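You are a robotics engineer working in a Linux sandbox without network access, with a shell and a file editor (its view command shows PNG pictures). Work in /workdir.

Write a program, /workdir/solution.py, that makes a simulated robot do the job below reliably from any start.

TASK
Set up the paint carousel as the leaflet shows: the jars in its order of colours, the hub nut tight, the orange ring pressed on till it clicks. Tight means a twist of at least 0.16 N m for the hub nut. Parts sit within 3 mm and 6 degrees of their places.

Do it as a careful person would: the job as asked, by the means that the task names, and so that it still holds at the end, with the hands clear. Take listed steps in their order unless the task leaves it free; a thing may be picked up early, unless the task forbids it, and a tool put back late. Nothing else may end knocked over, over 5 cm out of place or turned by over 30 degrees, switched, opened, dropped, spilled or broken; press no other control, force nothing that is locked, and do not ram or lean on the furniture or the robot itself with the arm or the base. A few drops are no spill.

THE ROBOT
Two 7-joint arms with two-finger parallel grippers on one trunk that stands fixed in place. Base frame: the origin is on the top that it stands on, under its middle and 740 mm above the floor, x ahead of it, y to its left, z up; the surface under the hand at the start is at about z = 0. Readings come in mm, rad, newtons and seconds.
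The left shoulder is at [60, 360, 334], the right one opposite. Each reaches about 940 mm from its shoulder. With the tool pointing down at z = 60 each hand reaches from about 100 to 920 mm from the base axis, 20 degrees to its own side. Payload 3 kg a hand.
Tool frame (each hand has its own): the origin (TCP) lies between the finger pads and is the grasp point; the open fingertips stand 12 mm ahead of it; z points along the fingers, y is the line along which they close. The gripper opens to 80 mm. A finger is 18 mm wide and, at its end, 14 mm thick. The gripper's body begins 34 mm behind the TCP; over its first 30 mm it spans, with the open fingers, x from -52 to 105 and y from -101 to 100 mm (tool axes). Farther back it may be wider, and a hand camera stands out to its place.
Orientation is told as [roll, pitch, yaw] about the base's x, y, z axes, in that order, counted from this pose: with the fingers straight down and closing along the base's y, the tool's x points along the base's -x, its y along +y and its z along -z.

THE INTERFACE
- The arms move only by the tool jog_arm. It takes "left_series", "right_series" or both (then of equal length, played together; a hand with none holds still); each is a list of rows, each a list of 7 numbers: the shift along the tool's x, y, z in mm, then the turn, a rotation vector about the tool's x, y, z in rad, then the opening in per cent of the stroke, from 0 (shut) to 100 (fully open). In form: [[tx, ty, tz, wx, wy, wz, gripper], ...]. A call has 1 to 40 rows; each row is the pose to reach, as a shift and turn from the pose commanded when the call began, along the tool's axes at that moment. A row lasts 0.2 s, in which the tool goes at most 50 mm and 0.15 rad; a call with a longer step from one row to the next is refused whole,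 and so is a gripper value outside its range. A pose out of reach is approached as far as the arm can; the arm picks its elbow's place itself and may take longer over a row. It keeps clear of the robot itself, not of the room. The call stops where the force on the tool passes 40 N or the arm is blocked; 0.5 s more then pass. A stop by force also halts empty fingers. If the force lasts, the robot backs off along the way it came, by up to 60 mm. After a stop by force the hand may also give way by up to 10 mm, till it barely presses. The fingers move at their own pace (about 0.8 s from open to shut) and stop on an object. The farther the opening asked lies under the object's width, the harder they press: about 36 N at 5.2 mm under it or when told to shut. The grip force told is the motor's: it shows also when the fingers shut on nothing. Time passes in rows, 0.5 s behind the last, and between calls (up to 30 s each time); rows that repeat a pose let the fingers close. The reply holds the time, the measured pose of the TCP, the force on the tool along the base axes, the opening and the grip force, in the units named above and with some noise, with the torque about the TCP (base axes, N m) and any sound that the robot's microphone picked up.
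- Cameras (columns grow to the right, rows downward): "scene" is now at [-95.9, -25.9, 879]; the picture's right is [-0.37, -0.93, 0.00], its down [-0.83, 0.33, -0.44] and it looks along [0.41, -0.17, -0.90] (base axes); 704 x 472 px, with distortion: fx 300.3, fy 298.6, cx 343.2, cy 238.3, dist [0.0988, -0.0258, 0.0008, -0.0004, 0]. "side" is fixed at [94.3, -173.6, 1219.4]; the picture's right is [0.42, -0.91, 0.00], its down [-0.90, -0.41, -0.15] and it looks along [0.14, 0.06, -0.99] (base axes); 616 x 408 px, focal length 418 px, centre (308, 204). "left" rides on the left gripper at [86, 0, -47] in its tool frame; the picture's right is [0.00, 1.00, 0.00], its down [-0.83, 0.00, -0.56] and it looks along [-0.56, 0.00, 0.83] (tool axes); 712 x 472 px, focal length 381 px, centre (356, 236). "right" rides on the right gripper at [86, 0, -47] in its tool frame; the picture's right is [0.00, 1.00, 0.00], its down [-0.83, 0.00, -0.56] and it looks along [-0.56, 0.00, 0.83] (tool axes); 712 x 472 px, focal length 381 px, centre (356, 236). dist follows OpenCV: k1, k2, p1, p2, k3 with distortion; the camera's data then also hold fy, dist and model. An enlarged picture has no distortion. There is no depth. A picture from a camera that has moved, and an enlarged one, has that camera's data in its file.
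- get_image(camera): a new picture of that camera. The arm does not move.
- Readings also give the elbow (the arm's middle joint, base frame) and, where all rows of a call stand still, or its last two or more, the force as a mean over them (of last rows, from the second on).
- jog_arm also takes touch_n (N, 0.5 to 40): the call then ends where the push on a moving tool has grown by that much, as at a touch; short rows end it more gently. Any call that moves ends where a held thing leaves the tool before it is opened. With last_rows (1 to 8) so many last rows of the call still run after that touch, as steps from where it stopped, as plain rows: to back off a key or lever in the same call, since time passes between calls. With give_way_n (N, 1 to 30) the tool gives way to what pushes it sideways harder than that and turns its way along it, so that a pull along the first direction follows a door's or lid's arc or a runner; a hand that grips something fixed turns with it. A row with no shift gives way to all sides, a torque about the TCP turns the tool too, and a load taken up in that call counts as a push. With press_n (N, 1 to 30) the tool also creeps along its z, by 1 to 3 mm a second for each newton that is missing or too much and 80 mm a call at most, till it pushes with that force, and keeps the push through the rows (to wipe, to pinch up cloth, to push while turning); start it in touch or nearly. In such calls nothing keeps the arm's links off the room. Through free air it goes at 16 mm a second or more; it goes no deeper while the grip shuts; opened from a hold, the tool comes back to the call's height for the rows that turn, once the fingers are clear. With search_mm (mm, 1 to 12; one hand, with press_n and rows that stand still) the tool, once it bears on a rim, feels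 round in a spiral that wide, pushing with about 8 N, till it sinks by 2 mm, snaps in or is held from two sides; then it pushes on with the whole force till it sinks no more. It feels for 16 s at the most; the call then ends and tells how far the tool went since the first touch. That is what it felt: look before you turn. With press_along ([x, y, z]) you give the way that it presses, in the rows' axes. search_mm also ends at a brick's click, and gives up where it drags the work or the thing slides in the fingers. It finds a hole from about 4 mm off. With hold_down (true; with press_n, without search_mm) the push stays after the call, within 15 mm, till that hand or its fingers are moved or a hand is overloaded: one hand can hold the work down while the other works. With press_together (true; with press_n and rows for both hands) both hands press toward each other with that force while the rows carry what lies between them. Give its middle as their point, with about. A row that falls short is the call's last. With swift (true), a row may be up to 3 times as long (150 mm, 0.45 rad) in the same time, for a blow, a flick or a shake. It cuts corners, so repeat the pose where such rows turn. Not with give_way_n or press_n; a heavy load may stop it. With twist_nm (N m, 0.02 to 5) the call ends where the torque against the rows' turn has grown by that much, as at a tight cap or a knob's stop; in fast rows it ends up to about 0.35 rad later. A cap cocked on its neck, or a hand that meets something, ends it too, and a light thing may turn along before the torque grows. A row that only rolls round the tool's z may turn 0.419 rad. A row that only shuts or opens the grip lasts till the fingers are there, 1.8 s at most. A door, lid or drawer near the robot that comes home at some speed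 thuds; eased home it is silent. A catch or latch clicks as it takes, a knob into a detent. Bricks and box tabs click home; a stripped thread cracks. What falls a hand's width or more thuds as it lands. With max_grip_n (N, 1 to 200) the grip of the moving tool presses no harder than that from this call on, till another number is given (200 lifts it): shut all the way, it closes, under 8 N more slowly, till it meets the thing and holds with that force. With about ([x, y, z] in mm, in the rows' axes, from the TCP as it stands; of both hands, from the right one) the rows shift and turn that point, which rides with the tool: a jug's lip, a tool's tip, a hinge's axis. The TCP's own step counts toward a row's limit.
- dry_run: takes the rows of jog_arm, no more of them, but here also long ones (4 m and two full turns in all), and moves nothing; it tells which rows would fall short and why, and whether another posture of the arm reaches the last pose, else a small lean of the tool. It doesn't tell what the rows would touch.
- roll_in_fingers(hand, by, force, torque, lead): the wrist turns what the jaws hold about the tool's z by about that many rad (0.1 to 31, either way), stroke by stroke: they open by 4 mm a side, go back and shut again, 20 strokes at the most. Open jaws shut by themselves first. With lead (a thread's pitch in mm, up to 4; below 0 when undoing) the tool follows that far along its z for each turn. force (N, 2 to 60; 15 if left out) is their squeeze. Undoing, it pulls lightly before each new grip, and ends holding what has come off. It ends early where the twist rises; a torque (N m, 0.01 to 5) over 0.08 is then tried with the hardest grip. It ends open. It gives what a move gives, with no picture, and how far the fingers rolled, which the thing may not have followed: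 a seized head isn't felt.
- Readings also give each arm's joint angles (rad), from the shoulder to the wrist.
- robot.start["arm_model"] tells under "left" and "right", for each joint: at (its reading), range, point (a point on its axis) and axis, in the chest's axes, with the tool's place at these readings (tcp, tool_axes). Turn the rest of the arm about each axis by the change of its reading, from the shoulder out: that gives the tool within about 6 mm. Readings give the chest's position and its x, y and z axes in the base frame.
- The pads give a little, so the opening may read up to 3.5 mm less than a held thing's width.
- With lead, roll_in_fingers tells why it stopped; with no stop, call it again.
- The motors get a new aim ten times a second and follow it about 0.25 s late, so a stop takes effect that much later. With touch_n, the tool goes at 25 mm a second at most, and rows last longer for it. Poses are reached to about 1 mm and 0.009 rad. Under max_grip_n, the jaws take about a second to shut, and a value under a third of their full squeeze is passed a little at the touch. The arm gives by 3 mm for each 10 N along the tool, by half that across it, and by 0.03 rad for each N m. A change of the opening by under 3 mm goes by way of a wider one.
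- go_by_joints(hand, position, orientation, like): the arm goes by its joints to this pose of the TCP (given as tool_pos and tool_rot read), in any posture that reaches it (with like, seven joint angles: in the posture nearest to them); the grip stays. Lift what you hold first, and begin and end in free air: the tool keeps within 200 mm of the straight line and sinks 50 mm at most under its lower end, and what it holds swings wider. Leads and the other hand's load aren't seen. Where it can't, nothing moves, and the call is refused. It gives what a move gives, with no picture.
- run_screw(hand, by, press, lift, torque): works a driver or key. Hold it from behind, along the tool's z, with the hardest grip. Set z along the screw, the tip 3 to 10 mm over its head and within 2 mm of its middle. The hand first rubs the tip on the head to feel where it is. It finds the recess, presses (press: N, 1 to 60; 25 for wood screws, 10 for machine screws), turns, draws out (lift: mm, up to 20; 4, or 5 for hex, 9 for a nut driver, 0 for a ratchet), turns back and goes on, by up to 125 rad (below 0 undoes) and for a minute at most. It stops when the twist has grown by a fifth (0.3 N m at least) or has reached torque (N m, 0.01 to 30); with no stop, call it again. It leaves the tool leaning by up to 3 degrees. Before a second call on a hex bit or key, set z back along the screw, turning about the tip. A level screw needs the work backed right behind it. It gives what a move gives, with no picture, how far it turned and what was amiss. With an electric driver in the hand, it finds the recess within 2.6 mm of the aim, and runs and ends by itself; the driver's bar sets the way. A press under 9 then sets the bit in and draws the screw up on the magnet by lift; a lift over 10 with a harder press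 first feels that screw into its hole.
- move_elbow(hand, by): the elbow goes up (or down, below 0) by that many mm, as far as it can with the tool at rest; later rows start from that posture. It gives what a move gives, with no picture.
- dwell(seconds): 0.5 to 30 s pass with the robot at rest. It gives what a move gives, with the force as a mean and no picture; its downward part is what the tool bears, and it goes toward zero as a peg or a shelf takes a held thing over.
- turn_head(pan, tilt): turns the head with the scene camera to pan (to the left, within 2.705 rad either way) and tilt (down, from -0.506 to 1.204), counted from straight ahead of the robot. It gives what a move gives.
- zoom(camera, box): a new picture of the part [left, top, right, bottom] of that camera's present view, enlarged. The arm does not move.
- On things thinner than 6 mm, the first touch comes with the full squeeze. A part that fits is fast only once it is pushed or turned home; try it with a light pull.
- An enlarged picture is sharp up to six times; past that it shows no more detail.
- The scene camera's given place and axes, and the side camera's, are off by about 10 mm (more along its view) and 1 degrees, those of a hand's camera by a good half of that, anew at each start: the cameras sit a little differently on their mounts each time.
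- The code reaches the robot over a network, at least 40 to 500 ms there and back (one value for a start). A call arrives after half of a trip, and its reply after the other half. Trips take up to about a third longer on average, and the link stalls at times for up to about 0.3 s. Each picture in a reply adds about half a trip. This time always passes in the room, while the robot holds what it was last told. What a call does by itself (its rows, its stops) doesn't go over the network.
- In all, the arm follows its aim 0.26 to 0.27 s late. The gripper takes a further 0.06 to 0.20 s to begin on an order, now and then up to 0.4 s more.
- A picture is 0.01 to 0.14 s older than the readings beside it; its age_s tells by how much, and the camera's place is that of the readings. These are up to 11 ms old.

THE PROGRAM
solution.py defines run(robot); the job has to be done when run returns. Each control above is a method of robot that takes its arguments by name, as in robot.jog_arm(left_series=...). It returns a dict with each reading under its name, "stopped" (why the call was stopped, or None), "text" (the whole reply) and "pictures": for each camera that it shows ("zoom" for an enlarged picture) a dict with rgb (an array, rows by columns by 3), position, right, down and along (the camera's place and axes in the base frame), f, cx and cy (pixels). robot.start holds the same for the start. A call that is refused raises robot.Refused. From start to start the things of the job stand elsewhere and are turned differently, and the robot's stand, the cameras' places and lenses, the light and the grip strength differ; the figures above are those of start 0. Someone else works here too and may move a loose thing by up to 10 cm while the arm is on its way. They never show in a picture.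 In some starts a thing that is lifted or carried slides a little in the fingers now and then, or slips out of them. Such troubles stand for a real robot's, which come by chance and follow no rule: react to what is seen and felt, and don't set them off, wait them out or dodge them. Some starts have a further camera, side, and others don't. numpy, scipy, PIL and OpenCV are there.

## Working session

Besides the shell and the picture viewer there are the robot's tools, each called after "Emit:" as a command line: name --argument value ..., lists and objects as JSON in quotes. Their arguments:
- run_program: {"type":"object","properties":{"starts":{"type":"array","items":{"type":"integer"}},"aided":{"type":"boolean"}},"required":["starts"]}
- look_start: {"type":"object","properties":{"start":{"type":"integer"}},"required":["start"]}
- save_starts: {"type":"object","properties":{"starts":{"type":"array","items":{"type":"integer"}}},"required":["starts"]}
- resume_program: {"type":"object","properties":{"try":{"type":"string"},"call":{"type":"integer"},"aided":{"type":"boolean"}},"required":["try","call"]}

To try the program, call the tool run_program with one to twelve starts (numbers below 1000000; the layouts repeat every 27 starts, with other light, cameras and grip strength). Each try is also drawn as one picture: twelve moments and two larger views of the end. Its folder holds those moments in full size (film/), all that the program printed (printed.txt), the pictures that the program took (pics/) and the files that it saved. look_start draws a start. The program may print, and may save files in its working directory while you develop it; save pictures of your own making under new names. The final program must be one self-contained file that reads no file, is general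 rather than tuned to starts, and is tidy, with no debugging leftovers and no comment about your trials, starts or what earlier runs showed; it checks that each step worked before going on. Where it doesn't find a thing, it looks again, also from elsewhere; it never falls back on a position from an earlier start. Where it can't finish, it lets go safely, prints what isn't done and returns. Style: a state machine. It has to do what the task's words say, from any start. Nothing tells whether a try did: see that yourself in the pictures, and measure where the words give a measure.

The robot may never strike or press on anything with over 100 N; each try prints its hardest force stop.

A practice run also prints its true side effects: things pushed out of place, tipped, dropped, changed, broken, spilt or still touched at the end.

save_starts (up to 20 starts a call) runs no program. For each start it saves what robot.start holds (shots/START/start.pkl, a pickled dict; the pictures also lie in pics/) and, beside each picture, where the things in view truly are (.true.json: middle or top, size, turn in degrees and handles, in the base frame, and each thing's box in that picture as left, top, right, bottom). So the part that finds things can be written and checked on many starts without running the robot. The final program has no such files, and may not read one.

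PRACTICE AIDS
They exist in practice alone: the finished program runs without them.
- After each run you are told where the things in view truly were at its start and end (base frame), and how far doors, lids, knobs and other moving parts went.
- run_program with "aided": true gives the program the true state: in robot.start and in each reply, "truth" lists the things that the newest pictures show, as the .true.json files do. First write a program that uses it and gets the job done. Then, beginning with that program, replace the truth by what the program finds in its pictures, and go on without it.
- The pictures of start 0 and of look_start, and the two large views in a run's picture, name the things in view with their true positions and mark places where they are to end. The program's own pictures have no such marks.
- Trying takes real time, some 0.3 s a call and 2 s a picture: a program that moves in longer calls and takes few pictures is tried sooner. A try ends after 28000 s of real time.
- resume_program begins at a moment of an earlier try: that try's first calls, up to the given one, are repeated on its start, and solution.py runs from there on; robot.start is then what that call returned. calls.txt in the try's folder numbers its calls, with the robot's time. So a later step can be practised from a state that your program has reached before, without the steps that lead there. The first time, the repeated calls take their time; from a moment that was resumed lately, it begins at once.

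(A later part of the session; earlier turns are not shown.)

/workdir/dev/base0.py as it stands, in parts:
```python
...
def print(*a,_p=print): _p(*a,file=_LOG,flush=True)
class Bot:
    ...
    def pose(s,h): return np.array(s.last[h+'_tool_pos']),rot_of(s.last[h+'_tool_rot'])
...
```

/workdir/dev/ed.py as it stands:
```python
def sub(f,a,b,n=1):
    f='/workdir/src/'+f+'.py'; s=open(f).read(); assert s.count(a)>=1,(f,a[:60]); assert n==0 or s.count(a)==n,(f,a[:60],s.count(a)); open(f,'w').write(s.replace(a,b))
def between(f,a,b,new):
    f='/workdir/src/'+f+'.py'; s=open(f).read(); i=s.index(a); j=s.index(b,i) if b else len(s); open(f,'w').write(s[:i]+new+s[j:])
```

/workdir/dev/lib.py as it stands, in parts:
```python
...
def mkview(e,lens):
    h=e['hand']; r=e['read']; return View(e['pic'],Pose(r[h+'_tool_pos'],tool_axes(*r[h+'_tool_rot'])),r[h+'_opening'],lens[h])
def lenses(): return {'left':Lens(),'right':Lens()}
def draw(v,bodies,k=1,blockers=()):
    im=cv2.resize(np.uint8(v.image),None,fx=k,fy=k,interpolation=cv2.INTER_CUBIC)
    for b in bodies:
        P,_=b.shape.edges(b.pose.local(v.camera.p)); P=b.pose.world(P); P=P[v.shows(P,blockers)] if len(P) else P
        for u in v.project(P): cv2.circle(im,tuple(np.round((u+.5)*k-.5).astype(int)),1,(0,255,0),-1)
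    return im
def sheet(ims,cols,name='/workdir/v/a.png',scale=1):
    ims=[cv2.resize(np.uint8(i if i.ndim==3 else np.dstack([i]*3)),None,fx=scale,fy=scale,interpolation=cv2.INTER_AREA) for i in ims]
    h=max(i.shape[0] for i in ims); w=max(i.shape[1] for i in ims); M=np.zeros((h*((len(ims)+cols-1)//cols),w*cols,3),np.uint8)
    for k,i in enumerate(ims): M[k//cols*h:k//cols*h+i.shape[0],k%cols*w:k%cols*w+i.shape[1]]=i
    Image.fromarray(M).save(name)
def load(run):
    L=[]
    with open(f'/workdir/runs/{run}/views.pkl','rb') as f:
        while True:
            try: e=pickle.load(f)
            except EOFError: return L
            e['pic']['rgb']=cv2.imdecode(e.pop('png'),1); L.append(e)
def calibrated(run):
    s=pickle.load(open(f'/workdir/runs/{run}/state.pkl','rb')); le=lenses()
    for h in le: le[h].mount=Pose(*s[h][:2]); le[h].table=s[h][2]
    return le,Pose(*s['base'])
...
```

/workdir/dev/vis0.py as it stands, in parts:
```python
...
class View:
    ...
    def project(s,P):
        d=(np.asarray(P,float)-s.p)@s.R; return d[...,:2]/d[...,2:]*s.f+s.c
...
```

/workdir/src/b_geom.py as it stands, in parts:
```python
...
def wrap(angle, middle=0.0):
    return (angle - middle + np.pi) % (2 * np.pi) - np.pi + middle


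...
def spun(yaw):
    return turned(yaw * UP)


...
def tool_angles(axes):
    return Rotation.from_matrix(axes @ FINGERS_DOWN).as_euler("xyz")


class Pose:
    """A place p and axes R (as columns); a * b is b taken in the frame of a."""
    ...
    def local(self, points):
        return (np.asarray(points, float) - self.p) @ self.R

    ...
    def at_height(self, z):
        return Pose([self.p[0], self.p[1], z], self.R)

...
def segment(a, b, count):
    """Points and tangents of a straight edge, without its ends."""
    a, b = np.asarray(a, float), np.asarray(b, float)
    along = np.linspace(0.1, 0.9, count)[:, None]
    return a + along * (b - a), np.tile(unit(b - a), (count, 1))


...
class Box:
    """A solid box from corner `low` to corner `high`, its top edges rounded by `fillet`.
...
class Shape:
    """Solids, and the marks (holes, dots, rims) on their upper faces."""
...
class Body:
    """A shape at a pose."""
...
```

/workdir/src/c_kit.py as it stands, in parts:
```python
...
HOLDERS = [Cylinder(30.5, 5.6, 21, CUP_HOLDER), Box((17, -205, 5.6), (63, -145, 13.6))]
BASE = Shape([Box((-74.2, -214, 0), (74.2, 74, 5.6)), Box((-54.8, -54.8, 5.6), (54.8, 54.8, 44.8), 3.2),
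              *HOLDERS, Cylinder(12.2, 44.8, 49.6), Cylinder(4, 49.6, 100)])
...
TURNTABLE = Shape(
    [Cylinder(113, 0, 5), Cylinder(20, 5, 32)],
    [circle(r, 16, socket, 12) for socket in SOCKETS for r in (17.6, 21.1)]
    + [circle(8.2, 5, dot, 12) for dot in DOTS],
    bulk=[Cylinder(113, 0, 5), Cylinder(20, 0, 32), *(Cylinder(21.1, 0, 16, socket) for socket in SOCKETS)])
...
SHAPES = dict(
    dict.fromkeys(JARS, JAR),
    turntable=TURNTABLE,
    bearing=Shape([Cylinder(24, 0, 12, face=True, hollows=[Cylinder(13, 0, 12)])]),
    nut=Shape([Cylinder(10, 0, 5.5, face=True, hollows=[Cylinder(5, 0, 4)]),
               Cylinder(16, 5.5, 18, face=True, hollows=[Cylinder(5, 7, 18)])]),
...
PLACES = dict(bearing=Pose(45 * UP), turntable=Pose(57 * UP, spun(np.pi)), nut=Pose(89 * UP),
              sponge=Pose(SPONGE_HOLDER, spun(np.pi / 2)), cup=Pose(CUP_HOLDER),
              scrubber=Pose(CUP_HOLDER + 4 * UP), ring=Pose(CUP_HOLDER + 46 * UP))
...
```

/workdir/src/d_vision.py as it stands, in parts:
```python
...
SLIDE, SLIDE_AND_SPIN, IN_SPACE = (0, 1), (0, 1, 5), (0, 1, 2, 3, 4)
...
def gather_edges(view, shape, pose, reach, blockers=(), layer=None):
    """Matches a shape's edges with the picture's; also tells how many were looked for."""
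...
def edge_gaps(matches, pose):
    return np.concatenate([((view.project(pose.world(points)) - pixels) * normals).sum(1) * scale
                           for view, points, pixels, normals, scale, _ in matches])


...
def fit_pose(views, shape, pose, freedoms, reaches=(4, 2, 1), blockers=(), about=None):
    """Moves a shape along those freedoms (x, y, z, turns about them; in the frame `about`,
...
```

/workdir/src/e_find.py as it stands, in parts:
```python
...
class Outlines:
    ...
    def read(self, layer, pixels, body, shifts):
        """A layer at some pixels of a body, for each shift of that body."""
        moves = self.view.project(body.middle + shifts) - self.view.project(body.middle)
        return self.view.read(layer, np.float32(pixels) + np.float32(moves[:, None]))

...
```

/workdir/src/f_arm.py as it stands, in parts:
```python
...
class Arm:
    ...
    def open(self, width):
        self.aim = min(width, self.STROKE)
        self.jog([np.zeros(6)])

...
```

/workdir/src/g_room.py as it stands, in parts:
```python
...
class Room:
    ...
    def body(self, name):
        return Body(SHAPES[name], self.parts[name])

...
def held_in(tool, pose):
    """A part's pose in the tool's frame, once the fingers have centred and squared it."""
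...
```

```bash
cd /workdir; cat src/b_geom.py | sed -n '/^class Box/,/^class Body/p'; sed -n '/^def edge_/,/^def fit_mount/p' src/d_vision.py; grep -n "^def \|^class " src/d_vision.py src/e_find.py
```

```text
class Box:
    """A solid box from corner `low` to corner `high`, its top edges rounded by `fillet`.
    With `face` all edges of its top show."""

    def __init__(self, low, high, fillet=0.0, face=False):
        self.centre = (np.array(low, float) + high) / 2
        self.half = np.abs(np.array(high, float) - low) / 2
        self.fillet, self.face = fillet, face

    def distance(self, points):
        d = np.abs(points - self.centre) - self.half
        return norm(np.maximum(d, 0)) + np.minimum(d.max(-1), 0)

    def hides(self, points, eye):
        half = self.half - 0.5 - 0.4 * self.fillet
        walls = (np.array([-half, half])[:, None] - (points - self.centre)) / (eye - points + 1e-7)
        return np.maximum(walls.min(0).max(1), 0) < np.minimum(walls.max(0).min(1), 1)

    def contour(self, eye):
        """Points and tangents of the outline that is seen from `eye`."""
        e, curves = eye - self.centre, [(np.zeros((0, 3)), np.zeros((0, 3)))]
        for (i, j), si, sj in itertools.product(((0, 1), (0, 2), (1, 2)), (-1, 1), (-1, 1)):
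            seen = si * e[i] > self.half[i], sj * e[j] > self.half[j]
            outline = seen[0] != seen[1]
            if not (outline or self.face and j == 2 and all(seen)):
                continue
            k, outward = 3 - i - j, si * LEVEL[i] + sj * LEVEL[j]
            middle, arm = outward * self.half, LEVEL[k] * self.half[k]
            points, tangents = segment(middle - arm, middle + arm, int(2 + 2.5 * self.half[k] ** 0.5))
            if not outline:
                points -= 0.3 * self.fillet * outward
            elif outward[2] >= 0:
                normals = unit(np.cross(tangents, e - points))
                points += self.fillet * (normals * np.sign(normals @ outward)[:, None] - outward)
            curves.append((points, tangents))
        points, tangents = joined(curves)
        return points + self.centre, tangents

    def skin(self, step=14.0):
        lines = [np.linspace(-h, h, min(int(2 * h / step) + 2, 18)) for h in self.half]
        grid = np.stack(np.meshgrid(*lines), -1).reshape(-1, 3)
        return grid[(np.abs(grid) > self.half - 1e-6).any(1)] + self.centre


class Shape:
    """Solids, and the marks (holes, dots, rims) on their upper faces."""

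    def __init__(self, solids, marks=(), bulk=None):
        self.solids, self.marks, self.bulk = solids, list(marks), bulk or solids
        self.skin = np.concatenate([solid.skin() for solid in self.bulk])
        self.height = self.skin[:, 2].max()
        self.radius = norm(self.skin[:, :2]).max()

    def distance(self, points):
        return np.min([solid.distance(points) for solid in self.bulk], 0)

    def hides(self, points, eye):
        return np.any([solid.hides(points, eye) for solid in self.solids], 0)

    def edges(self, eye):
        marks = [mark for mark in self.marks if eye[2] > mark[0][0, 2] + 10]
        points, tangents = joined([solid.contour(eye) for solid in self.solids] + marks)
        seen = ~self.hides(points, eye)
        return points[seen], tangents[seen]


def resting(shape, spot, axes):
    """The pose with these axes in which a shape touches the table, its middle over that spot."""
    return Pose(spot - shape.height / 2 * axes[:, 2], axes).at_height(-(shape.skin @ axes[2]).min())


class Body:
def edge_gaps(matches, pose):
    return np.concatenate([((view.project(pose.world(points)) - pixels) * normals).sum(1) * scale
                           for view, points, pixels, normals, scale, _ in matches])


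def softened(gaps, scale):
    """The gaps with the wild ones made harmless to a least-squares fit."""
    return np.sign(gaps) * scale * np.sqrt(np.log1p((gaps / scale) ** 2))


def edge_quality(matches, pose):
    limits = np.concatenate([np.full(len(m[1]), 0.45 + 0.6 * m[4]) for m in matches])
    count = sum(m[5] for m in matches)
    return Fit(pose, (np.abs(edge_gaps(matches, pose)) < limits).sum() / count, count)


def fit_pose(views, shape, pose, freedoms, reaches=(4, 2, 1), blockers=(), about=None):
    """Moves a shape along those freedoms (x, y, z, turns about them; in the frame `about`,
    else level at its middle) until its edges lie on the pictures' edges."""
    select = np.eye(6)[list(freedoms)]
    for reach in reaches:
        matches = [m for m in (gather_edges(v, shape, pose, reach, blockers) for v in views) if m]
        if not matches:
            return Fit(pose, 0.0, 0)
        frame, start = about or Pose(Body(shape, pose).middle), pose

        def gaps(x):
            return np.append(softened(edge_gaps(matches, nudged(start, x @ select, frame)), reach / 4), 0.05 * x)

        x = least_squares(gaps, np.zeros(len(select)), max_nfev=8).x
        pose = nudged(start, x @ select, frame)
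    return edge_quality(matches, pose)


def fit_mount(views, lens, base, blockers=()):
src/d_vision.py:9:def finger_shape(opening):
src/d_vision.py:17:class Lens:
src/d_vision.py:25:class View:
src/d_vision.py:128:def nudged(pose, change, about):
src/d_vision.py:134:def gather_edges(view, shape, pose, reach, blockers=(), layer=None):
src/d_vision.py:146:def edge_gaps(matches, pose):
src/d_vision.py:151:def softened(gaps, scale):
src/d_vision.py:156:def edge_quality(matches, pose):
src/d_vision.py:162:def fit_pose(views, shape, pose, freedoms, reaches=(4, 2, 1), blockers=(), about=None):
src/d_vision.py:180:def fit_mount(views, lens, base, blockers=()):
src/e_find.py:4:class Grid:
src/e_find.py:50:def strip(x0, x1, y0, y1):
src/e_find.py:54:def annulus(r0, r1):
src/e_find.py:58:def without(zone, hole):
src/e_find.py:62:def is_table(view):
src/e_find.py:66:def is_grey(view):
src/e_find.py:71:def is_dark(view):
src/e_find.py:75:def is_paper(view):
src/e_find.py:79:def find_base(views):
src/e_find.py:89:def fitted_card(views, foot, width, height, lean):
src/e_find.py:97:def find_cards(views, known):
src/e_find.py:114:def tone_at(views, points, blockers=()):
src/e_find.py:124:def by_its_dots(views, pose):
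src/e_find.py:139:def fitted_turntable(views, guess, is_level):
src/e_find.py:145:def find_turntable(views, known):
src/e_find.py:156:def find_fallen_turntable(views):
src/e_find.py:186:def kind_of(name):
src/e_find.py:190:def face_points(name):
src/e_find.py:198:class Slopes:
src/e_find.py:227:def peaks(grid, score, least, most, apart=8.0):
src/e_find.py:236:def sponge_guesses(view, known):
src/e_find.py:249:def guesses_in(view, kinds, known):
src/e_find.py:261:def on_table(views, shape, pose):
src/e_find.py:268:class TableTop:
src/e_find.py:280:def level_freedoms(name, pose):
src/e_find.py:287:def sightings(views, names, known):
src/e_find.py:304:def named(found, names, believed):
src/e_find.py:324:def is_coloured_like(view, name):
src/e_find.py:329:def best_spots(grid, scores, reach, known):
src/e_find.py:342:def coloured_spots(views, name, known, masked):
src/e_find.py:353:def round_spots(views, name, known):
src/e_find.py:362:class Outlines:
src/e_find.py:397:def orientations(name, leans, count):
src/e_find.py:405:def can_rest(body, others):
src/e_find.py:417:def examine(views, name, spot, blockers, care):
src/e_find.py:451:def distinct(spots):
```

```bash
cd /workdir; cat > dev/sp1.py <<'EOF'
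exec(open('/workdir/dev/lib.py').read())
out=[]
for run in ['030_start7','032_start92','033_start91','036_start110','036_start111','036_start113','038_start116','038_start118','038_start120','038_start89','033_start93','033_start94','030_start0','030_start1','030_start8','032_start81']:
    try: le,base=calibrated(run)
    except Exception as e: print(run,e); continue
    L=load(run); i0=next(i for i,e in enumerate(L) if e['name']=='sponge' and e['tag']=='verify')
    out.append((run,{h:(l.mount.p,l.mount.R,l.table) for h,l in le.items()},(base.p,base.R),L[:4],[e for e in L[:i0] if e['name']=='sponge'],L[i0:]))
    print(run,[(e['tag'],e['hand'][0]) for e in out[-1][4]],len(L)-i0)
pickle.dump(out,open('/tmp/sponge.pkl','wb'))
EOF
python3 dev/sp1.py
```

```text
Traceback (most recent call last):
  File "/workdir/dev/sp1.py", line 6, in <module>
    L=load(run); i0=next(i for i,e in enumerate(L) if e['name']=='sponge' and e['tag']=='verify')
  File "<string>", line 22, in load
FileNotFoundError: [Errno 2] No such file or directory: '/workdir/runs/030_start7/views.pkl'
```

```bash
cd /workdir; ls runs/03*/views.pkl; sed -i "s/    try: le,base=calibrated(run)/    try: le,base=calibrated(run); L=load(run)/; s/    L=load(run); i0/    i0/" dev/sp1.py; python3 dev/sp1.py 2>&1 | grep -v Errno; sed -n 17,145p src/d_vision.py; sed -n 180,215p src/d_vision.py; df -h /workdir | tail -1
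```

```text
runs/031_start54/views.pkl
runs/031_start58/views.pkl
runs/031_start65/views.pkl
runs/032_start91/views.pkl
runs/034_start87/views.pkl
runs/034_start90/views.pkl
runs/035_start87/views.pkl
runs/035_start90/views.pkl
runs/038_start116/views.pkl
runs/038_start118/views.pkl
runs/038_start120/views.pkl
runs/038_start89/views.pkl
runs/039_start139/views.pkl
runs/039_start146/views.pkl
038_start116 [('approach', 'r'), ('search', 'r'), ('search', 'r'), ('search', 'r'), ('search', 'r'), ('search', 'r'), ('search', 'r'), ('search', 'r'), ('search', 'r'), ('approach', 'l'), ('grasp', 'l'), ('align', 'l')] 29
038_start118 [('approach', 'l'), ('grasp', 'l'), ('align', 'l')] 38
038_start120 [('approach', 'l'), ('grasp', 'l'), ('align', 'l'), ('verify_aside', 'l'), ('approach', 'l'), ('grasp', 'l'), ('align', 'l')] 19
038_start89 [('approach', 'l'), ('grasp', 'l'), ('align', 'l'), ('verify_aside', 'l'), ('approach', 'l'), ('grasp', 'l'), ('align', 'l')] 50
class Lens:
    """What is learned about a hand's camera: how it sits on its mount, how it shows the table."""

    def __init__(self):
        self.mount = Pose([0, 0, 0])
        self.table = None


class View:
    """One picture of a hand's camera. Colours are `tones`: logarithms, relative to the table,
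    of (green, red / green, blue / green)."""

    def __init__(self, picture, tool, opening, lens):
        axes = np.array([picture["right"], picture["down"], picture["along"]], float).T
        self.nominal = Pose(tool.world(CAMERA_PLACE), Rotation.from_matrix(axes).as_matrix())
        self.tool, self.lens = tool, lens
        self.fingers = Body(finger_shape(opening), tool)
        self.focus, self.centre = picture["f"], np.array([picture["cx"], picture["cy"]]) - 0.5
        self.image = cv2.GaussianBlur(picture["rgb"].astype(np.float32), (0, 0), 0.7)
        self.size = np.array(self.image.shape[1::-1])
        self.clear = 1 - self.cover([self.fingers], 6)
        self.tones = self.measure_tones()
        chroma = norm(self.tones[..., 1:] / np.float32([0.06, 0.07]))
        self.table = np.clip(2 - chroma, 0, 1) * np.clip(5 + 5 * self.tones[..., 0], 0, 1)

    def measure_tones(self):
        red, green, blue = cv2.split(np.log(self.image + 6))
        tones = cv2.merge([green, red - green, blue - green])
        sample = tones[::4, ::4][self.clear[::4, ::4] > 0]
        if self.lens.table is None:
            self.lens.table = self.commonest_warm_tone(sample)
        like = sample[norm(sample[:, 1:] - self.lens.table[1:]) < 0.05]
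        if len(like) > 0.03 * len(sample):
            self.lens.table = np.float32([np.percentile(like[:, 0], 60), *self.lens.table[1:]])
        return tones - self.lens.table

    @staticmethod
    def commonest_warm_tone(sample):
        bright = sample[sample[:, 0] > np.percentile(sample[:, 0], 70) - 0.35]
        warmth = bright[:, 1] - bright[:, 2]
        guesses = bright[warmth >= np.percentile(warmth, 40)][::50]
        support = [(norm(bright[::5, 1:] - guess[1:]) < 0.03).sum() for guess in guesses]
        return np.median(bright[norm(bright[:, 1:] - guesses[np.argmax(support), 1:]) < 0.05], 0)

    @property
    def camera(self):
        return self.nominal * self.lens.mount

    def project(self, points):
        d = self.camera.local(points)
        return d[..., :2] / np.maximum(d[..., 2:], 1) * self.focus + self.centre

    def on_level(self, pixels, z):
        camera, pixels = self.camera, np.asarray(pixels, float)
        rays = np.concatenate([(pixels - self.centre) / self.focus, np.ones_like(pixels[..., :1])], -1)
        rays = rays @ camera.R.T
        return camera.p + rays * (z - camera.p[2]) / np.minimum(rays[..., 2:], -0.05)

    def scale(self, point):
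        """Millimetres per pixel there."""
        return max(self.camera.local(point)[2], 30) / self.focus

    def cover(self, bodies, grow=0):
        """A mask of the pixels that these bodies cover."""
        mask = np.zeros(self.size[::-1], np.uint8)
        for body in bodies:
            for solid in body.shape.solids:
                points = body.pose.world(solid.skin())
                points = points[self.camera.local(points)[:, 2] > 5]
                if len(points) > 2:
                    hull = cv2.convexHull(np.int32(np.round(self.project(points))))
                    cv2.fillConvexPoly(mask, hull, 1)
        return cv2.dilate(mask, np.ones((2 * grow + 1,) * 2, np.uint8)).astype(np.float32)

    @staticmethod
    def read(layer, pixels):
        grid = np.float32(pixels).reshape(-1, pixels.shape[-2], 2)
        values = cv2.remap(layer, grid, None, cv2.INTER_LINEAR)
        return values.reshape(pixels.shape[:-1] + layer.shape[2:])

    def shows(self, points, blockers=()):
        """Which points lie in the picture with nothing known in front of them."""
        pixels = self.project(points)
        seen = ((pixels > 4) & (pixels < self.size - 5)).all(1)
        for body in [self.fingers, *blockers]:
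            seen &= ~body.hides(points, self.camera.p)
        return seen

    def find_edges(self, points, tangents, reach, layer=None):
        """The nearest strong edge within `reach` pixels across each point of a curve:
        its pixel, its normal and whether there is one."""
        pixels = self.project(points)
        along = unit(self.project(points + 0.1 * tangents) - pixels)
        normals = along[:, ::-1] * [1, -1]
        offsets = np.arange(-reach - 1, reach + 1.01, 0.5)
        line = pixels[:, None] + offsets[:, None] * normals[:, None]
        layer = self.image if layer is None else 100 * layer
        profile = sum(self.read(layer, line + k * along[:, None]) for k in (-1.5, 0, 1.5)) / 3
        slope = norm((profile[:, 2:] - profile[:, :-2]).reshape(len(points), len(offsets) - 2, -1))
        offsets = offsets[1:-1]
        best = np.clip((slope * np.exp(-0.5 * (offsets / reach) ** 2)).argmax(1), 1, len(offsets) - 2)
        before, peak, after = (slope[np.arange(len(points)), best + k] for k in (-1, 0, 1))
        shift = 0.5 * (before - after) / np.minimum(before - 2 * peak + after, -1e-6)
        found = (peak >= before) & (peak >= after) & (peak > 4)
        return pixels + (offsets[best] + 0.5 * np.clip(shift, -1, 1))[:, None] * normals, normals, found


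Fit = namedtuple("Fit", "pose quality count")
SLIDE, SLIDE_AND_SPIN, IN_SPACE = (0, 1), (0, 1, 5), (0, 1, 2, 3, 4)


def nudged(pose, change, about):
    """The pose shifted by change[:3] and turned by change[3:] / 50 in the frame `about`."""
    turn = turned(about.R @ change[3:] / 50)
    return Pose(about.p + about.R @ change[:3] + turn @ (pose.p - about.p), turn @ pose.R)


def gather_edges(view, shape, pose, reach, blockers=(), layer=None):
    """Matches a shape's edges with the picture's; also tells how many were looked for."""
    points, tangents = shape.edges(pose.local(view.camera.p))
    seen = view.shows(pose.world(points), blockers)
    if seen.sum() < 8:
        return None
    points, scale = points[seen], view.scale(pose.world(points[seen].mean(0)))
    pixels, normals, found = view.find_edges(pose.world(points), tangents[seen] @ pose.R.T,
                                             max(2.0, reach / scale), layer)
    return view, points[found], pixels[found], normals[found], scale, len(points)


def fit_mount(views, lens, base, blockers=()):
    """Fits a camera's mount and the base's pose together to that camera's pictures of the base."""
    plate = Shape([BASE.solids[0]])
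    stages = [(plate, reach) for reach in (22, 14, 8)] + [(BASE, reach) for reach in (4, 3, 2, 1.5, 1, 1)]
    mount, spin = np.zeros(6), np.eye(6)[list(SLIDE_AND_SPIN)]
    for shape, reach in stages:
        start = base
        hiding = [Body(Shape(BASE.solids[1:]), base), *blockers] if shape is plate else blockers
        matches = [gather_edges(v, shape, base, reach, hiding, v.table if shape is plate else None)
                   for v in views]
        matches = [m for m in matches if m]
        if not matches:
            return Fit(base, 0.0, 0)

        def gaps(x):
            lens.mount = Pose(x[:3], turned(x[3:6] / 500))
            pose = nudged(start, x[6:] @ spin, Pose(start.p))
            return np.append(softened(edge_gaps(matches, pose), reach / 4), reach * x[:6] / MOUNT_PLAY)

        x = least_squares(gaps, np.append(mount, [0, 0, 0]), max_nfev=12).x
        gaps(x)
        mount, base = x[:6], nudged(start, x[6:] @ spin, Pose(start.p))
    return edge_quality(matches, base)
/dev/vda        252G  4.0G   78G   5% /
```

```bash
cd /workdir; cat > dev/sp2.py <<'EOF'
exec(open('/workdir/dev/lib.py').read())
D=pickle.load(open('/tmp/sponge.pkl','rb'))
def lens_of(d):
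    le=lenses()
    for h in le: le[h].mount=Pose(*d[h][:2]); le[h].table=d[h][2]
    return le
def crop(v,body,k=3,half=90,extra=()):
    im=draw(v,[body,*extra],k); c=((v.project(body.middle)+.5)*k).astype(int); H=int(half*k)
    im=np.pad(im,((H,H),(H,H),(0,0))); return cv2.resize(im[c[1]:c[1]+2*H,c[0]:c[0]+2*H],(400,400),interpolation=cv2.INTER_AREA)
S=SHAPES['sponge']
if __name__=='__main__':
  ims=[]
  for run,d,base,sur,pre,post in D:
    le=lens_of(d); base=Pose(*base)
    a,g,al=[mkview(e,le) for e in pre[-3:]]; v=mkview(post[0],le)
    p=Pose(g.tool.at_height(0).p,spun(tool_angles(g.tool.R)[2]))
    f=fit_pose([a],S,p,SLIDE_AND_SPIN,(6,4,2,1.5)); place=base*PLACES['sponge']
    f2=fit_pose([v],S,place,SLIDE_AND_SPIN,(6,4,2,1.5))
    ims+=[crop(a,Body(S,f.pose)),crop(g,Body(S,f.pose),half=150),crop(al,Body(Shape([HOLDERS[1]]),base*Pose([0,0,0])),half=90) if 0 else crop(al,Body(S,place),extra=[Body(BASE,base)]),crop(v,Body(S,f2.pose),half=110,extra=[Body(BASE,base)])]
  sheet(ims,4,'/tmp/a.png')
EOF
python3 dev/sp2.py
```

```text
(no output)
```

View /tmp/a.png

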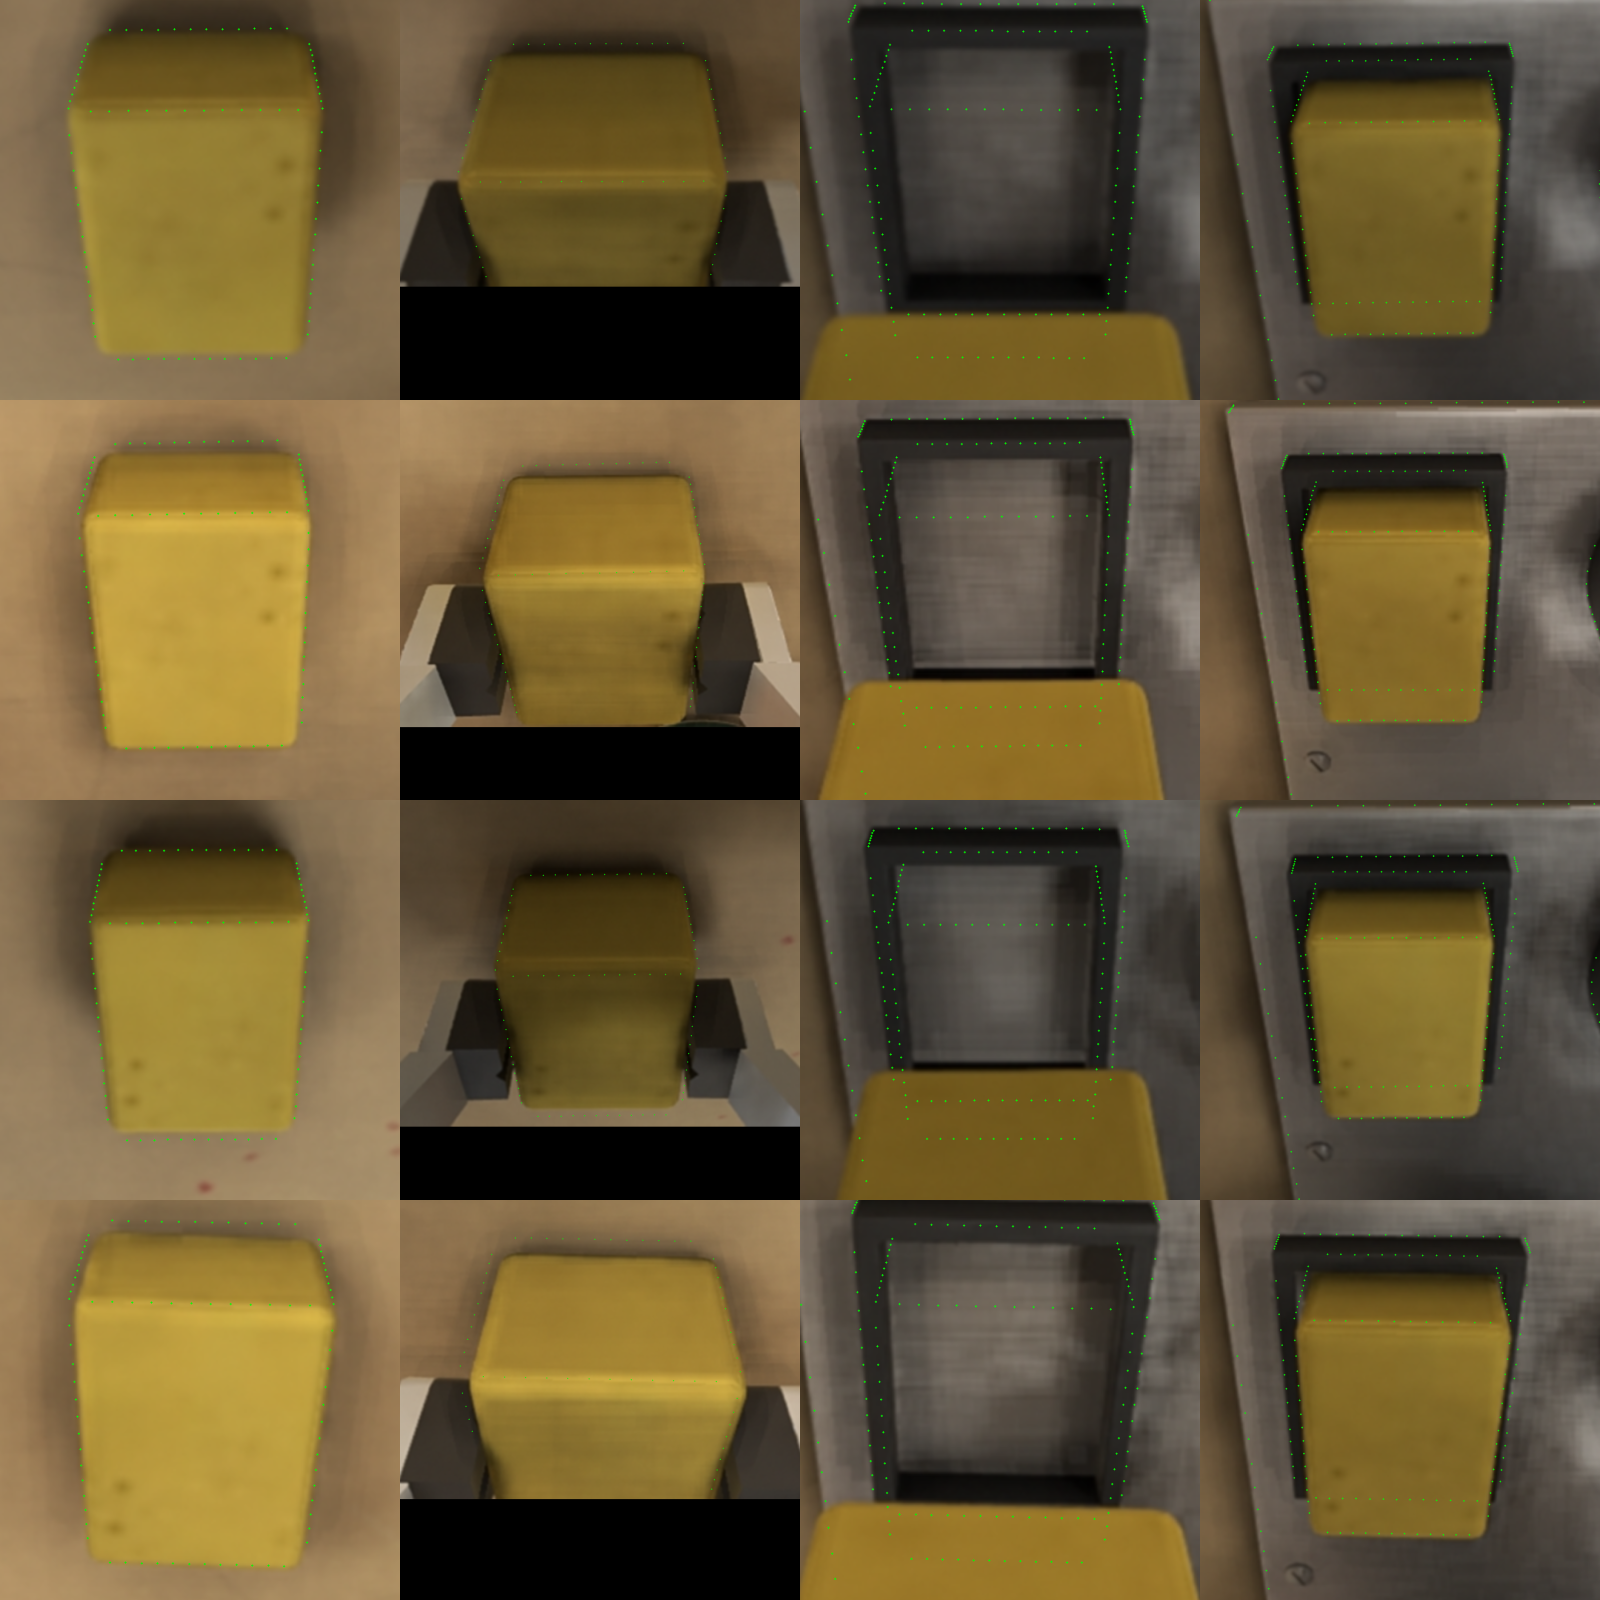

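```bash
cd /workdir; grep -n "Box(.*face=True" src/*.py; cp -r src dev/src_041; python3 - <<'EOF'
exec(open('dev/ed.py').read())
sub('b_geom','''    """A solid box from corner `low` to corner `high`, its top edges rounded by `fillet`.
    With `face` all edges of its top show."""''','''    """A solid box from corner `low` to corner `high`, its top and upright edges rounded by `fillet`.
    With `face` its lower edges are rounded too, and all edges of its top show."""''')
sub('b_geom','            elif outward[2] >= 0:','            elif self.face or outward[2] >= 0:')
EOF
cat > dev/sp3.py <<'EOF'
exec(open('/workdir/dev/sp2.py').read().split("if __name__")[0])
groups=[]
for run,d,base,sur,pre,post in D:
    le=lens_of(d); base=Pose(*base)
    V=[mkview(e,le) for e in pre]
    for i,e in enumerate(pre):
        if e['tag']=='grasp' and abs(tool_angles(V[i].tool.R)[1])<0.1:
            g=V[i]; p=Pose(g.tool.at_height(0).p,spun(tool_angles(g.tool.R)[2]))
            groups+=[(run+' hover',[V[i-1]],p,[]),(run+' grasp',[g],p,[])]
    place=base*PLACES['sponge']; cup=[Body(SHAPES[n],base*PLACES[n]) for n in('cup','ring','turntable')]
    if run=='038_start116': groups.append((run+' zooms',[V[i] for i in(4,6,8)],groups[0][2],[]))
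def shape(x): return Shape([Box((-x[0],-x[1],0),(x[0],x[1],x[2]),x[3],face=True)])
for x in [(25,18,26,2),(25,18,26,2.5),(25,18,26,3),(25,18,26,3.5),(25,18,26,4),(25,18,25,3),(24.5,18,26,3),(24.5,17.7,26,3),(25,18,24,3),(25,17.5,25,3),(24,17.5,26,2)]:
    F=[fit_pose(v,shape(x),p,SLIDE_AND_SPIN,(6,4,2,1.5,1),b) for _,v,p,b in groups]
    R=[np.median(np.abs(edge_gaps([gather_edges(w,shape(x),f.pose,1.5) for w in v],f.pose))) for (_,v,p,b),f in zip(groups,F)]
    R2=[np.mean(np.minimum(np.abs(edge_gaps([gather_edges(w,shape(x),f.pose,1.5) for w in v],f.pose)),1)) for (_,v,p,b),f in zip(groups,F)]
    print(x,'q %.3f med %.3f mean %.3f'%(np.mean([f.quality for f in F]),np.mean(R),np.mean(R2)),' '.join('%s %.1f,%.1f'%(n.split()[1][0],*p.local(f.pose.p)[:2]) for (n,v,p,b),f in zip(groups,F)))
EOF
python3 dev/sp3.py
```

```text
src/c_kit.py:33:    sponge=Shape([Box((-25, -18, 0), (25, 18, 26), 2.0, face=True)]),
(25, 18, 26, 2) q 0.574 med 0.245 mean 0.334 h -0.2,-0.3 g 1.4,-0.4 z -0.6,-0.5 h 0.1,-0.1 g 2.5,0.3 h -8.2,4.0 g 5.2,5.4 h -0.5,-0.5 g -0.7,-0.7 h -4.5,3.9 g 5.7,7.2 h 2.1,-1.0 g 3.4,-0.0
(25, 18, 26, 2.5) q 0.664 med 0.180 mean 0.260 h -0.3,-0.3 g 1.1,-0.4 z -0.9,-0.4 h 1.1,0.0 g 1.7,0.2 h 6.9,6.2 g 7.9,5.9 h -1.0,-0.6 g -0.8,-0.8 h -4.9,4.5 g 8.9,-7.2 h 1.9,-1.0 g 3.1,0.0
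(25, 18, 26, 3) q 0.671 med 0.178 mean 0.254 h -0.5,-0.3 g 0.8,-0.5 z -1.0,-0.4 h 1.0,0.2 g 1.3,0.1 h 6.8,6.3 g 7.8,6.1 h -1.0,-0.6 g -1.1,-0.8 h -5.3,6.1 g 7.4,5.5 h 1.7,-1.0 g 1.8,0.2
(25, 18, 26, 3.5) q 0.697 med 0.148 mean 0.224 h -0.5,-0.3 g 0.4,-0.6 z -1.0,-0.3 h 1.0,0.2 g 1.0,0.1 h 6.6,6.4 g 7.8,6.3 h -1.1,-0.6 g -1.4,-0.9 h -5.1,0.8 g 8.3,7.6 h 1.6,-1.0 g 1.4,-0.2
(25, 18, 26, 4) q 0.681 med 0.159 mean 0.235 h -0.6,-0.4 g -0.6,-1.2 z -1.0,-0.2 h 1.1,0.3 g 0.7,0.1 h 6.6,6.5 g 7.4,6.3 h -0.6,-0.7 g -1.5,-0.9 h -5.2,0.5 g 7.8,-7.6 h 1.6,-0.9 g 1.1,-0.5
(25, 18, 25, 3) q 0.625 med 0.199 mean 0.285 h 0.1,-0.4 g 0.4,-0.3 z -0.6,-0.7 h 1.6,0.2 g 1.5,-0.1 h -7.4,3.7 g 7.7,6.3 h -0.3,-0.7 g -1.1,-1.0 h -4.5,0.5 g 8.4,-7.8 h 2.0,-1.0 g 2.6,-0.4
(24.5, 18, 26, 3) q 0.676 med 0.143 mean 0.215 h -0.8,-0.3 g 0.3,-0.5 z -1.0,-0.4 h 0.9,0.3 g 0.8,0.1 h 6.3,6.3 g 7.3,6.1 h -0.5,-0.6 g -1.5,-0.9 h -5.7,7.0 g 8.1,7.3 h 1.5,-0.8 g 1.8,-0.2
(24.5, 17.7, 26, 3) q 0.645 med 0.177 mean 0.248 h -0.9,-0.4 g 0.4,-0.7 z -0.9,-0.1 h 0.9,0.3 g -0.1,0.4 h 6.3,6.6 g 7.3,6.4 h -0.8,-0.6 g -1.5,-0.9 h -5.7,0.5 g 8.1,7.6 h 1.4,-0.9 g 0.8,0.7
(25, 18, 24, 3) q 0.573 med 0.161 mean 0.287 h -0.5,-0.5 g 0.7,-0.0 z -0.8,-0.4 h 1.6,0.2 g 2.1,0.6 h -5.7,-0.3 g 7.9,6.6 h 0.8,-0.7 g -1.2,-0.7 h -4.2,0.3 g 8.6,-7.3 h 1.9,-0.9 g 2.8,-0.1
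(25, 17.5, 25, 3) q 0.549 med 0.253 mean 0.366 h -0.1,-0.3 g 0.6,0.3 z -0.8,-0.1 h 1.5,0.5 g 1.5,0.7 h -6.2,6.3 g 7.7,6.8 h -0.7,-0.4 g -1.3,-0.0 h -3.2,1.8 g 8.1,-8.2 h 2.0,-1.3 g 2.6,0.1
(24, 17.5, 26, 2) q 0.649 med 0.197 mean 0.302 h -1.2,-0.4 g 0.4,-0.3 z -0.4,-0.2 h 0.8,0.3 g -0.5,0.2 h 6.0,6.6 g 7.1,6.2 h -0.7,-0.6 g -1.9,-0.9 h 5.2,7.4 g 4.7,7.7 h 1.2,-1.0 g 0.3,0.3
```

```bash
cd /workdir; python3 - <<'EOF'
exec(open('dev/ed.py').read())
sub('c_kit','(25, 18, 26), 2.0, face=True)','(25, 18, 26), 3.5, face=True)')
EOF
grep -n -A8 "^def segment" src/b_geom.py; cat > dev/sp4.py <<'EOF'
exec(open('/workdir/dev/sp2.py').read().split("if __name__")[0])
def holder(a,b,h,ia,ib):
    c=np.array([[-ia,-ib,h],[ia,-ib,h],[ia,ib,h],[-ia,ib,h]])+[40,-175,0]
    return Shape([Box((40-a,-175-b,5.6),(40+a,-175+b,h))],[segment(c[k],c[(k+1)%4],12) for k in range(4)])
G=[]
for run,d,base,sur,pre,post in D:
    le=lens_of(d); base=Pose(*base)
    a,g,al=[mkview(e,le) for e in pre[-3:]]; v=mkview(post[0],le)
    p=Pose(g.tool.at_height(0).p,spun(tool_angles(g.tool.R)[2]))
    fa=fit_pose([a],S,p,SLIDE_AND_SPIN,(6,4,2,1.5)); held=held_in(g.tool,fa.pose)
    fg=fit_pose([g],S,p,SLIDE_AND_SPIN,(6,4,2,1.5)); fh=fit_pose([al],S,al.tool*held,SLIDE_AND_SPIN,(4,2,1.5,1))
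    bl=[Body(S,al.tool*held)]
    f=fit_pose([al],Shape([HOLDERS[1]]),base,SLIDE,(3,2,1.5,1),bl); fb=fit_pose([al],BASE,base,SLIDE,(3,2,1.5,1),bl+[Body(TURNTABLE,base*PLACES['turntable'])])
    place=base*PLACES['sponge']; fv=fit_pose([v],S,place,SLIDE_AND_SPIN,(6,4,2,1.5),[Body(BASE,base)])
    print(run,'held',held.p,'grasp',g.tool.local(fg.pose.p),'air',al.tool.local(fh.pose.p),'world',fh.pose.p-(al.tool*held).p,'holder',(f.pose.p-base.p)[:2],'%.2f'%f.quality,'base',(fb.pose.p-base.p)[:2],'verify',(fv.pose.p-place.p)[:2],'%.2f'%fv.quality, 'yaw in hand %.3f'%wrap(fh.pose.yaw-(al.tool*held).yaw), '%.3f'%wrap(fa.pose.yaw-p.yaw))
    G.append((al,base,bl))
for x in [(23,30,13.6,19,26),(23,30,13,19,26),(23,30,13,19.5,26.5),(23,30,13,20,27),(23,30,13,18.5,25.5),(22.5,29.5,13,18.5,25.5),(23,30,13.6,19.5,26.5)]:
    print(x,[(round(f.quality,2),(f.pose.p-b.p)[:2].round(1).tolist()) for al,b,bl in G for f in [fit_pose([al],holder(*x),b,SLIDE,(3,2,1.5,1),bl)]])
EOF
python3 dev/sp4.py; for r in 116 118 120; do grep -A9 "SEAT sponge" runs/038_start$r/log.txt | cut -c1-260; done
```

```text
90:def segment(a, b, count):
91-    """Points and tangents of a straight edge, without its ends."""
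92-    a, b = np.asarray(a, float), np.asarray(b, float)
93-    along = np.linspace(0.1, 0.9, count)[:, None]
94-    return a + along * (b - a), np.tile(unit(b - a), (count, 1))
95-
96-
97-def lattice(*axes):
98-    return np.array(list(itertools.product(*axes)), float)
038_start116 held [ 0.61 -0.   24.5 ] grasp [-0.26 -0.79 24.5 ] air [ 0.62  0.09 24.5 ] world [-0.09 -0.01  0.  ] holder [-0.3   0.52] 0.91 base [-0.43  0.52] verify [-1.17 -1.65] 0.79 yaw in hand 0.022 0.001
038_start118 held [-0.99  0.   25.4 ] grasp [-0.82 -0.02 25.4 ] air [ 0.3  -0.36 25.41] world [ 0.36 -1.29  0.  ] holder [0.22 0.2 ] 0.93 base [0.22 0.57] verify [-0.61  0.48] 0.87 yaw in hand -0.004 -0.001
038_start120 held [ 0.98 -0.   25.  ] grasp [ 1.39 -0.81 25.01] air [ 1.82 -0.84 25.01] world [ 0.84 -0.83  0.  ] holder [ 0.77 -0.13] 0.75 base [0.8  0.06] verify [ 1.27 -0.56] 0.90 yaw in hand 0.002 0.002
038_start89 held [-1.52 -0.   25.31] grasp [-1.45 -0.04 25.31] air [-1.1  -0.36 25.31] world [ 0.36 -0.42  0.  ] holder [0.02 0.17] 0.83 base [-0.05  0.23] verify [-0.28 -0.9 ] 0.71 yaw in hand -0.005 -0.020
(23, 30, 13.6, 19, 26) [(np.float64(0.71), [-0.3, 0.4]), (np.float64(0.7), [0.3, 0.1]), (np.float64(0.6), [0.9, -0.4]), (np.float64(0.64), [-0.0, 0.1])]
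(23, 30, 13, 19, 26) [(np.float64(0.81), [-0.2, 0.6]), (np.float64(0.73), [0.3, 0.2]), (np.float64(0.63), [0.9, -0.2]), (np.float64(0.62), [-0.1, 0.2])]
(23, 30, 13, 19.5, 26.5) [(np.float64(0.78), [-0.3, 0.5]), (np.float64(0.65), [0.2, 0.5]), (np.float64(0.74), [0.9, 0.2]), (np.float64(0.67), [-0.0, 0.8])]
(23, 30, 13, 20, 27) [(np.float64(0.63), [-0.3, 0.5]), (np.float64(0.64), [0.3, 0.2]), (np.float64(0.6), [0.9, 0.7]), (np.float64(0.65), [0.1, 0.6])]
(23, 30, 13, 18.5, 25.5) [(np.float64(0.68), [-0.3, 0.4]), (np.float64(0.75), [0.3, 0.0]), (np.float64(0.71), [0.9, -0.4]), (np.float64(0.63), [-0.1, 0.1])]
(22.5, 29.5, 13, 18.5, 25.5) [(np.float64(0.5), [-0.7, 0.1]), (np.float64(0.65), [-0.0, -0.3]), (np.float64(0.64), [0.6, -0.7]), (np.float64(0.52), [-0.4, -0.3])]
(23, 30, 13.6, 19.5, 26.5) [(np.float64(0.62), [-0.3, 0.6]), (np.float64(0.67), [0.2, 0.3]), (np.float64(0.73), [0.8, -0.1]), (np.float64(0.79), [0.0, 0.5])]
SEAT sponge real 1398
    803 1101.1 jog l 5 {'touch_n': 4} [361.2, -334.7, 57.6] [0.003, 0.063, 1.56] F [-0.4, -0.9, -0.3] Mz -0.03 o 35.7 q3 0.405
    804 1102.7 jog l 5 {'touch_n': 4} [361.5, -332.5, 41.8] [-0.004, 0.073, 1.567] F [0.1, -0.3, 0.0] Mz -0.03 o 35.7 q3 0.396
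    805 1104.0 jog l 8 {'touch_n': 4} [361.7, -331.8, 39.7] [-0.003, 0.075, 1.569] F [0.3, -0.3, -0.2] Mz -0.03 o 35.7 q3 0.396 stopped in row 4 (left hand): the force on the tool changed by as much as was asked; the commanded pose now lies on the row's line
    806 1106.2 jog l 8 {'press_n': 8, 'press_along': [-0.07492970727274233, 0.002991561966988958, 0.9971843307658914]} [361.6, -332.9, 37.4] [-0.009, 0.073, 1.569] F [-0.7, -1.7, 7.4] Mz 0.03 o 35.7 q3 0.393
    807 1111.7 jog l 8 {'press_n': 10, 'search_mm': 5, 'press_along': [-0.07293518110673815, 0.008975908971532658, 0.9972962911868579]} [359.3, -334.4, 27.0] [0.008, 0.061, 1.564] F [0.3, 0.1, 0.7] Mz -0.01 o 35.7 q3 0.403 stopped in row 8 (left hand): it sank
   seat [-1.27 -1.6  -1.07]
RELEASE sponge real 1416
    808 1112.7 jog l 1  [359.3, -334.3, 26.9] [0.008, 0.061, 1.564] F [-0.1, -0.2, -0.4] Mz 0.0 o 47.6 q3 0.403
    809 1114.7 jog l 6  [358.3, -334.0, 88.7] [0.009, 0.063, 1.564] F [0.2, 0.0, 0.4] Mz 0.05 o 47.6 q3 0.44
SEAT sponge real 1751
    971 1423.0 jog l 5 {'touch_n': 4} [359.9, -336.0, 61.2] [0.0, -0.009, 1.571] F [0.2, 0.1, -0.7] Mz -0.02 o 35.7 q3 0.476
    972 1424.6 jog l 5 {'touch_n': 4} [360.5, -335.0, 44.2] [0.002, 0.002, 1.562] F [0.7, 0.4, -0.1] Mz 0.05 o 35.7 q3 0.473
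    973 1426.3 jog l 8 {'touch_n': 4} [360.8, -334.6, 40.7] [0.0, -0.009, 1.562] F [0.7, 0.1, 0.1] Mz -0.01 o 35.7 q3 0.469 stopped in row 6 (left hand): the force on the tool changed by as much as was asked; the commanded pose now lies on the row's line
    974 1428.5 jog l 8 {'press_n': 8} [360.9, -336.6, 36.2] [0.0, -0.005, 1.562] F [-0.8, -2.6, 6.4] Mz 0.05 o 35.8 q3 0.468
    975 1441.0 jog l 8 {'press_n': 10, 'search_mm': 5} [359.3, -334.8, 28.1] [-0.012, 0.016, 1.567] F [0.1, 0.4, 0.6] Mz -0.03 o 35.8 q3 0.468 stopped in row 8 (left hand): it sank and bears again, or is held from two sides; the commanded pose is now the measu
   seat [-0.56  0.39 -3.94]
RELEASE sponge real 1778
    976 1442.0 jog l 1  [359.2, -334.8, 28.0] [-0.012, 0.016, 1.567] F [0.2, -0.7, 0.2] Mz -0.01 o 47.6 q3 0.468
    977 1443.8 jog l 6  [359.4, -335.4, 90.2] [-0.012, 0.016, 1.567] F [0.1, -0.7, -0.4] Mz -0.04 o 47.6 q3 0.504
SEAT sponge real 1191
    653 910.2 jog l 4 {'touch_n': 4} [411.8, -189.4, 66.3] [0.002, 0.004, 1.566] F [0.0, 0.1, 0.2] Mz 0.0 o 36.0 q3 0.335
    654 911.9 jog l 5 {'touch_n': 4} [408.3, -189.0, 47.7] [0.002, 0.004, 1.566] F [-0.1, -0.5, 0.3] Mz -0.01 o 36.0 q3 0.325
    655 913.7 jog l 8 {'touch_n': 4} [411.1, -188.8, 39.1] [0.002, 0.004, 1.566] F [-0.6, -0.6, 0.5] Mz -0.04 o 36.0 q3 0.321 stopped in row 6 (left hand): the force on the tool changed by as much as was asked; the commanded pose now lies on the row's line
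    656 915.9 jog l 8 {'press_n': 8} [411.0, -188.8, 37.3] [-0.002, 0.009, 1.566] F [1.0, 1.6, 5.8] Mz -0.02 o 36.1 q3 0.319
    657 925.5 jog l 8 {'press_n': 10, 'search_mm': 5} [410.1, -184.0, 26.9] [0.002, -0.049, 1.568] F [-0.1, -0.2, 0.3] Mz 0.0 o 36.0 q3 0.312 stopped in row 8 (left hand): it sank and bears again, or is held from two sides; the commanded pose is now the measur
   seat [ 0.67  4.91 -7.75]
RELEASE sponge real 1216
    658 926.9 jog l 1  [410.1, -184.1, 26.9] [0.002, -0.049, 1.568] F [0.1, -0.9, 0.4] Mz -0.03 o 47.6 q3 0.311
    659 928.7 jog l 6  [410.7, -181.5, 87.8] [0.002, -0.049, 1.568] F [0.6, -0.2, -0.2] Mz 0.0 o 47.6 q3 0.365
```

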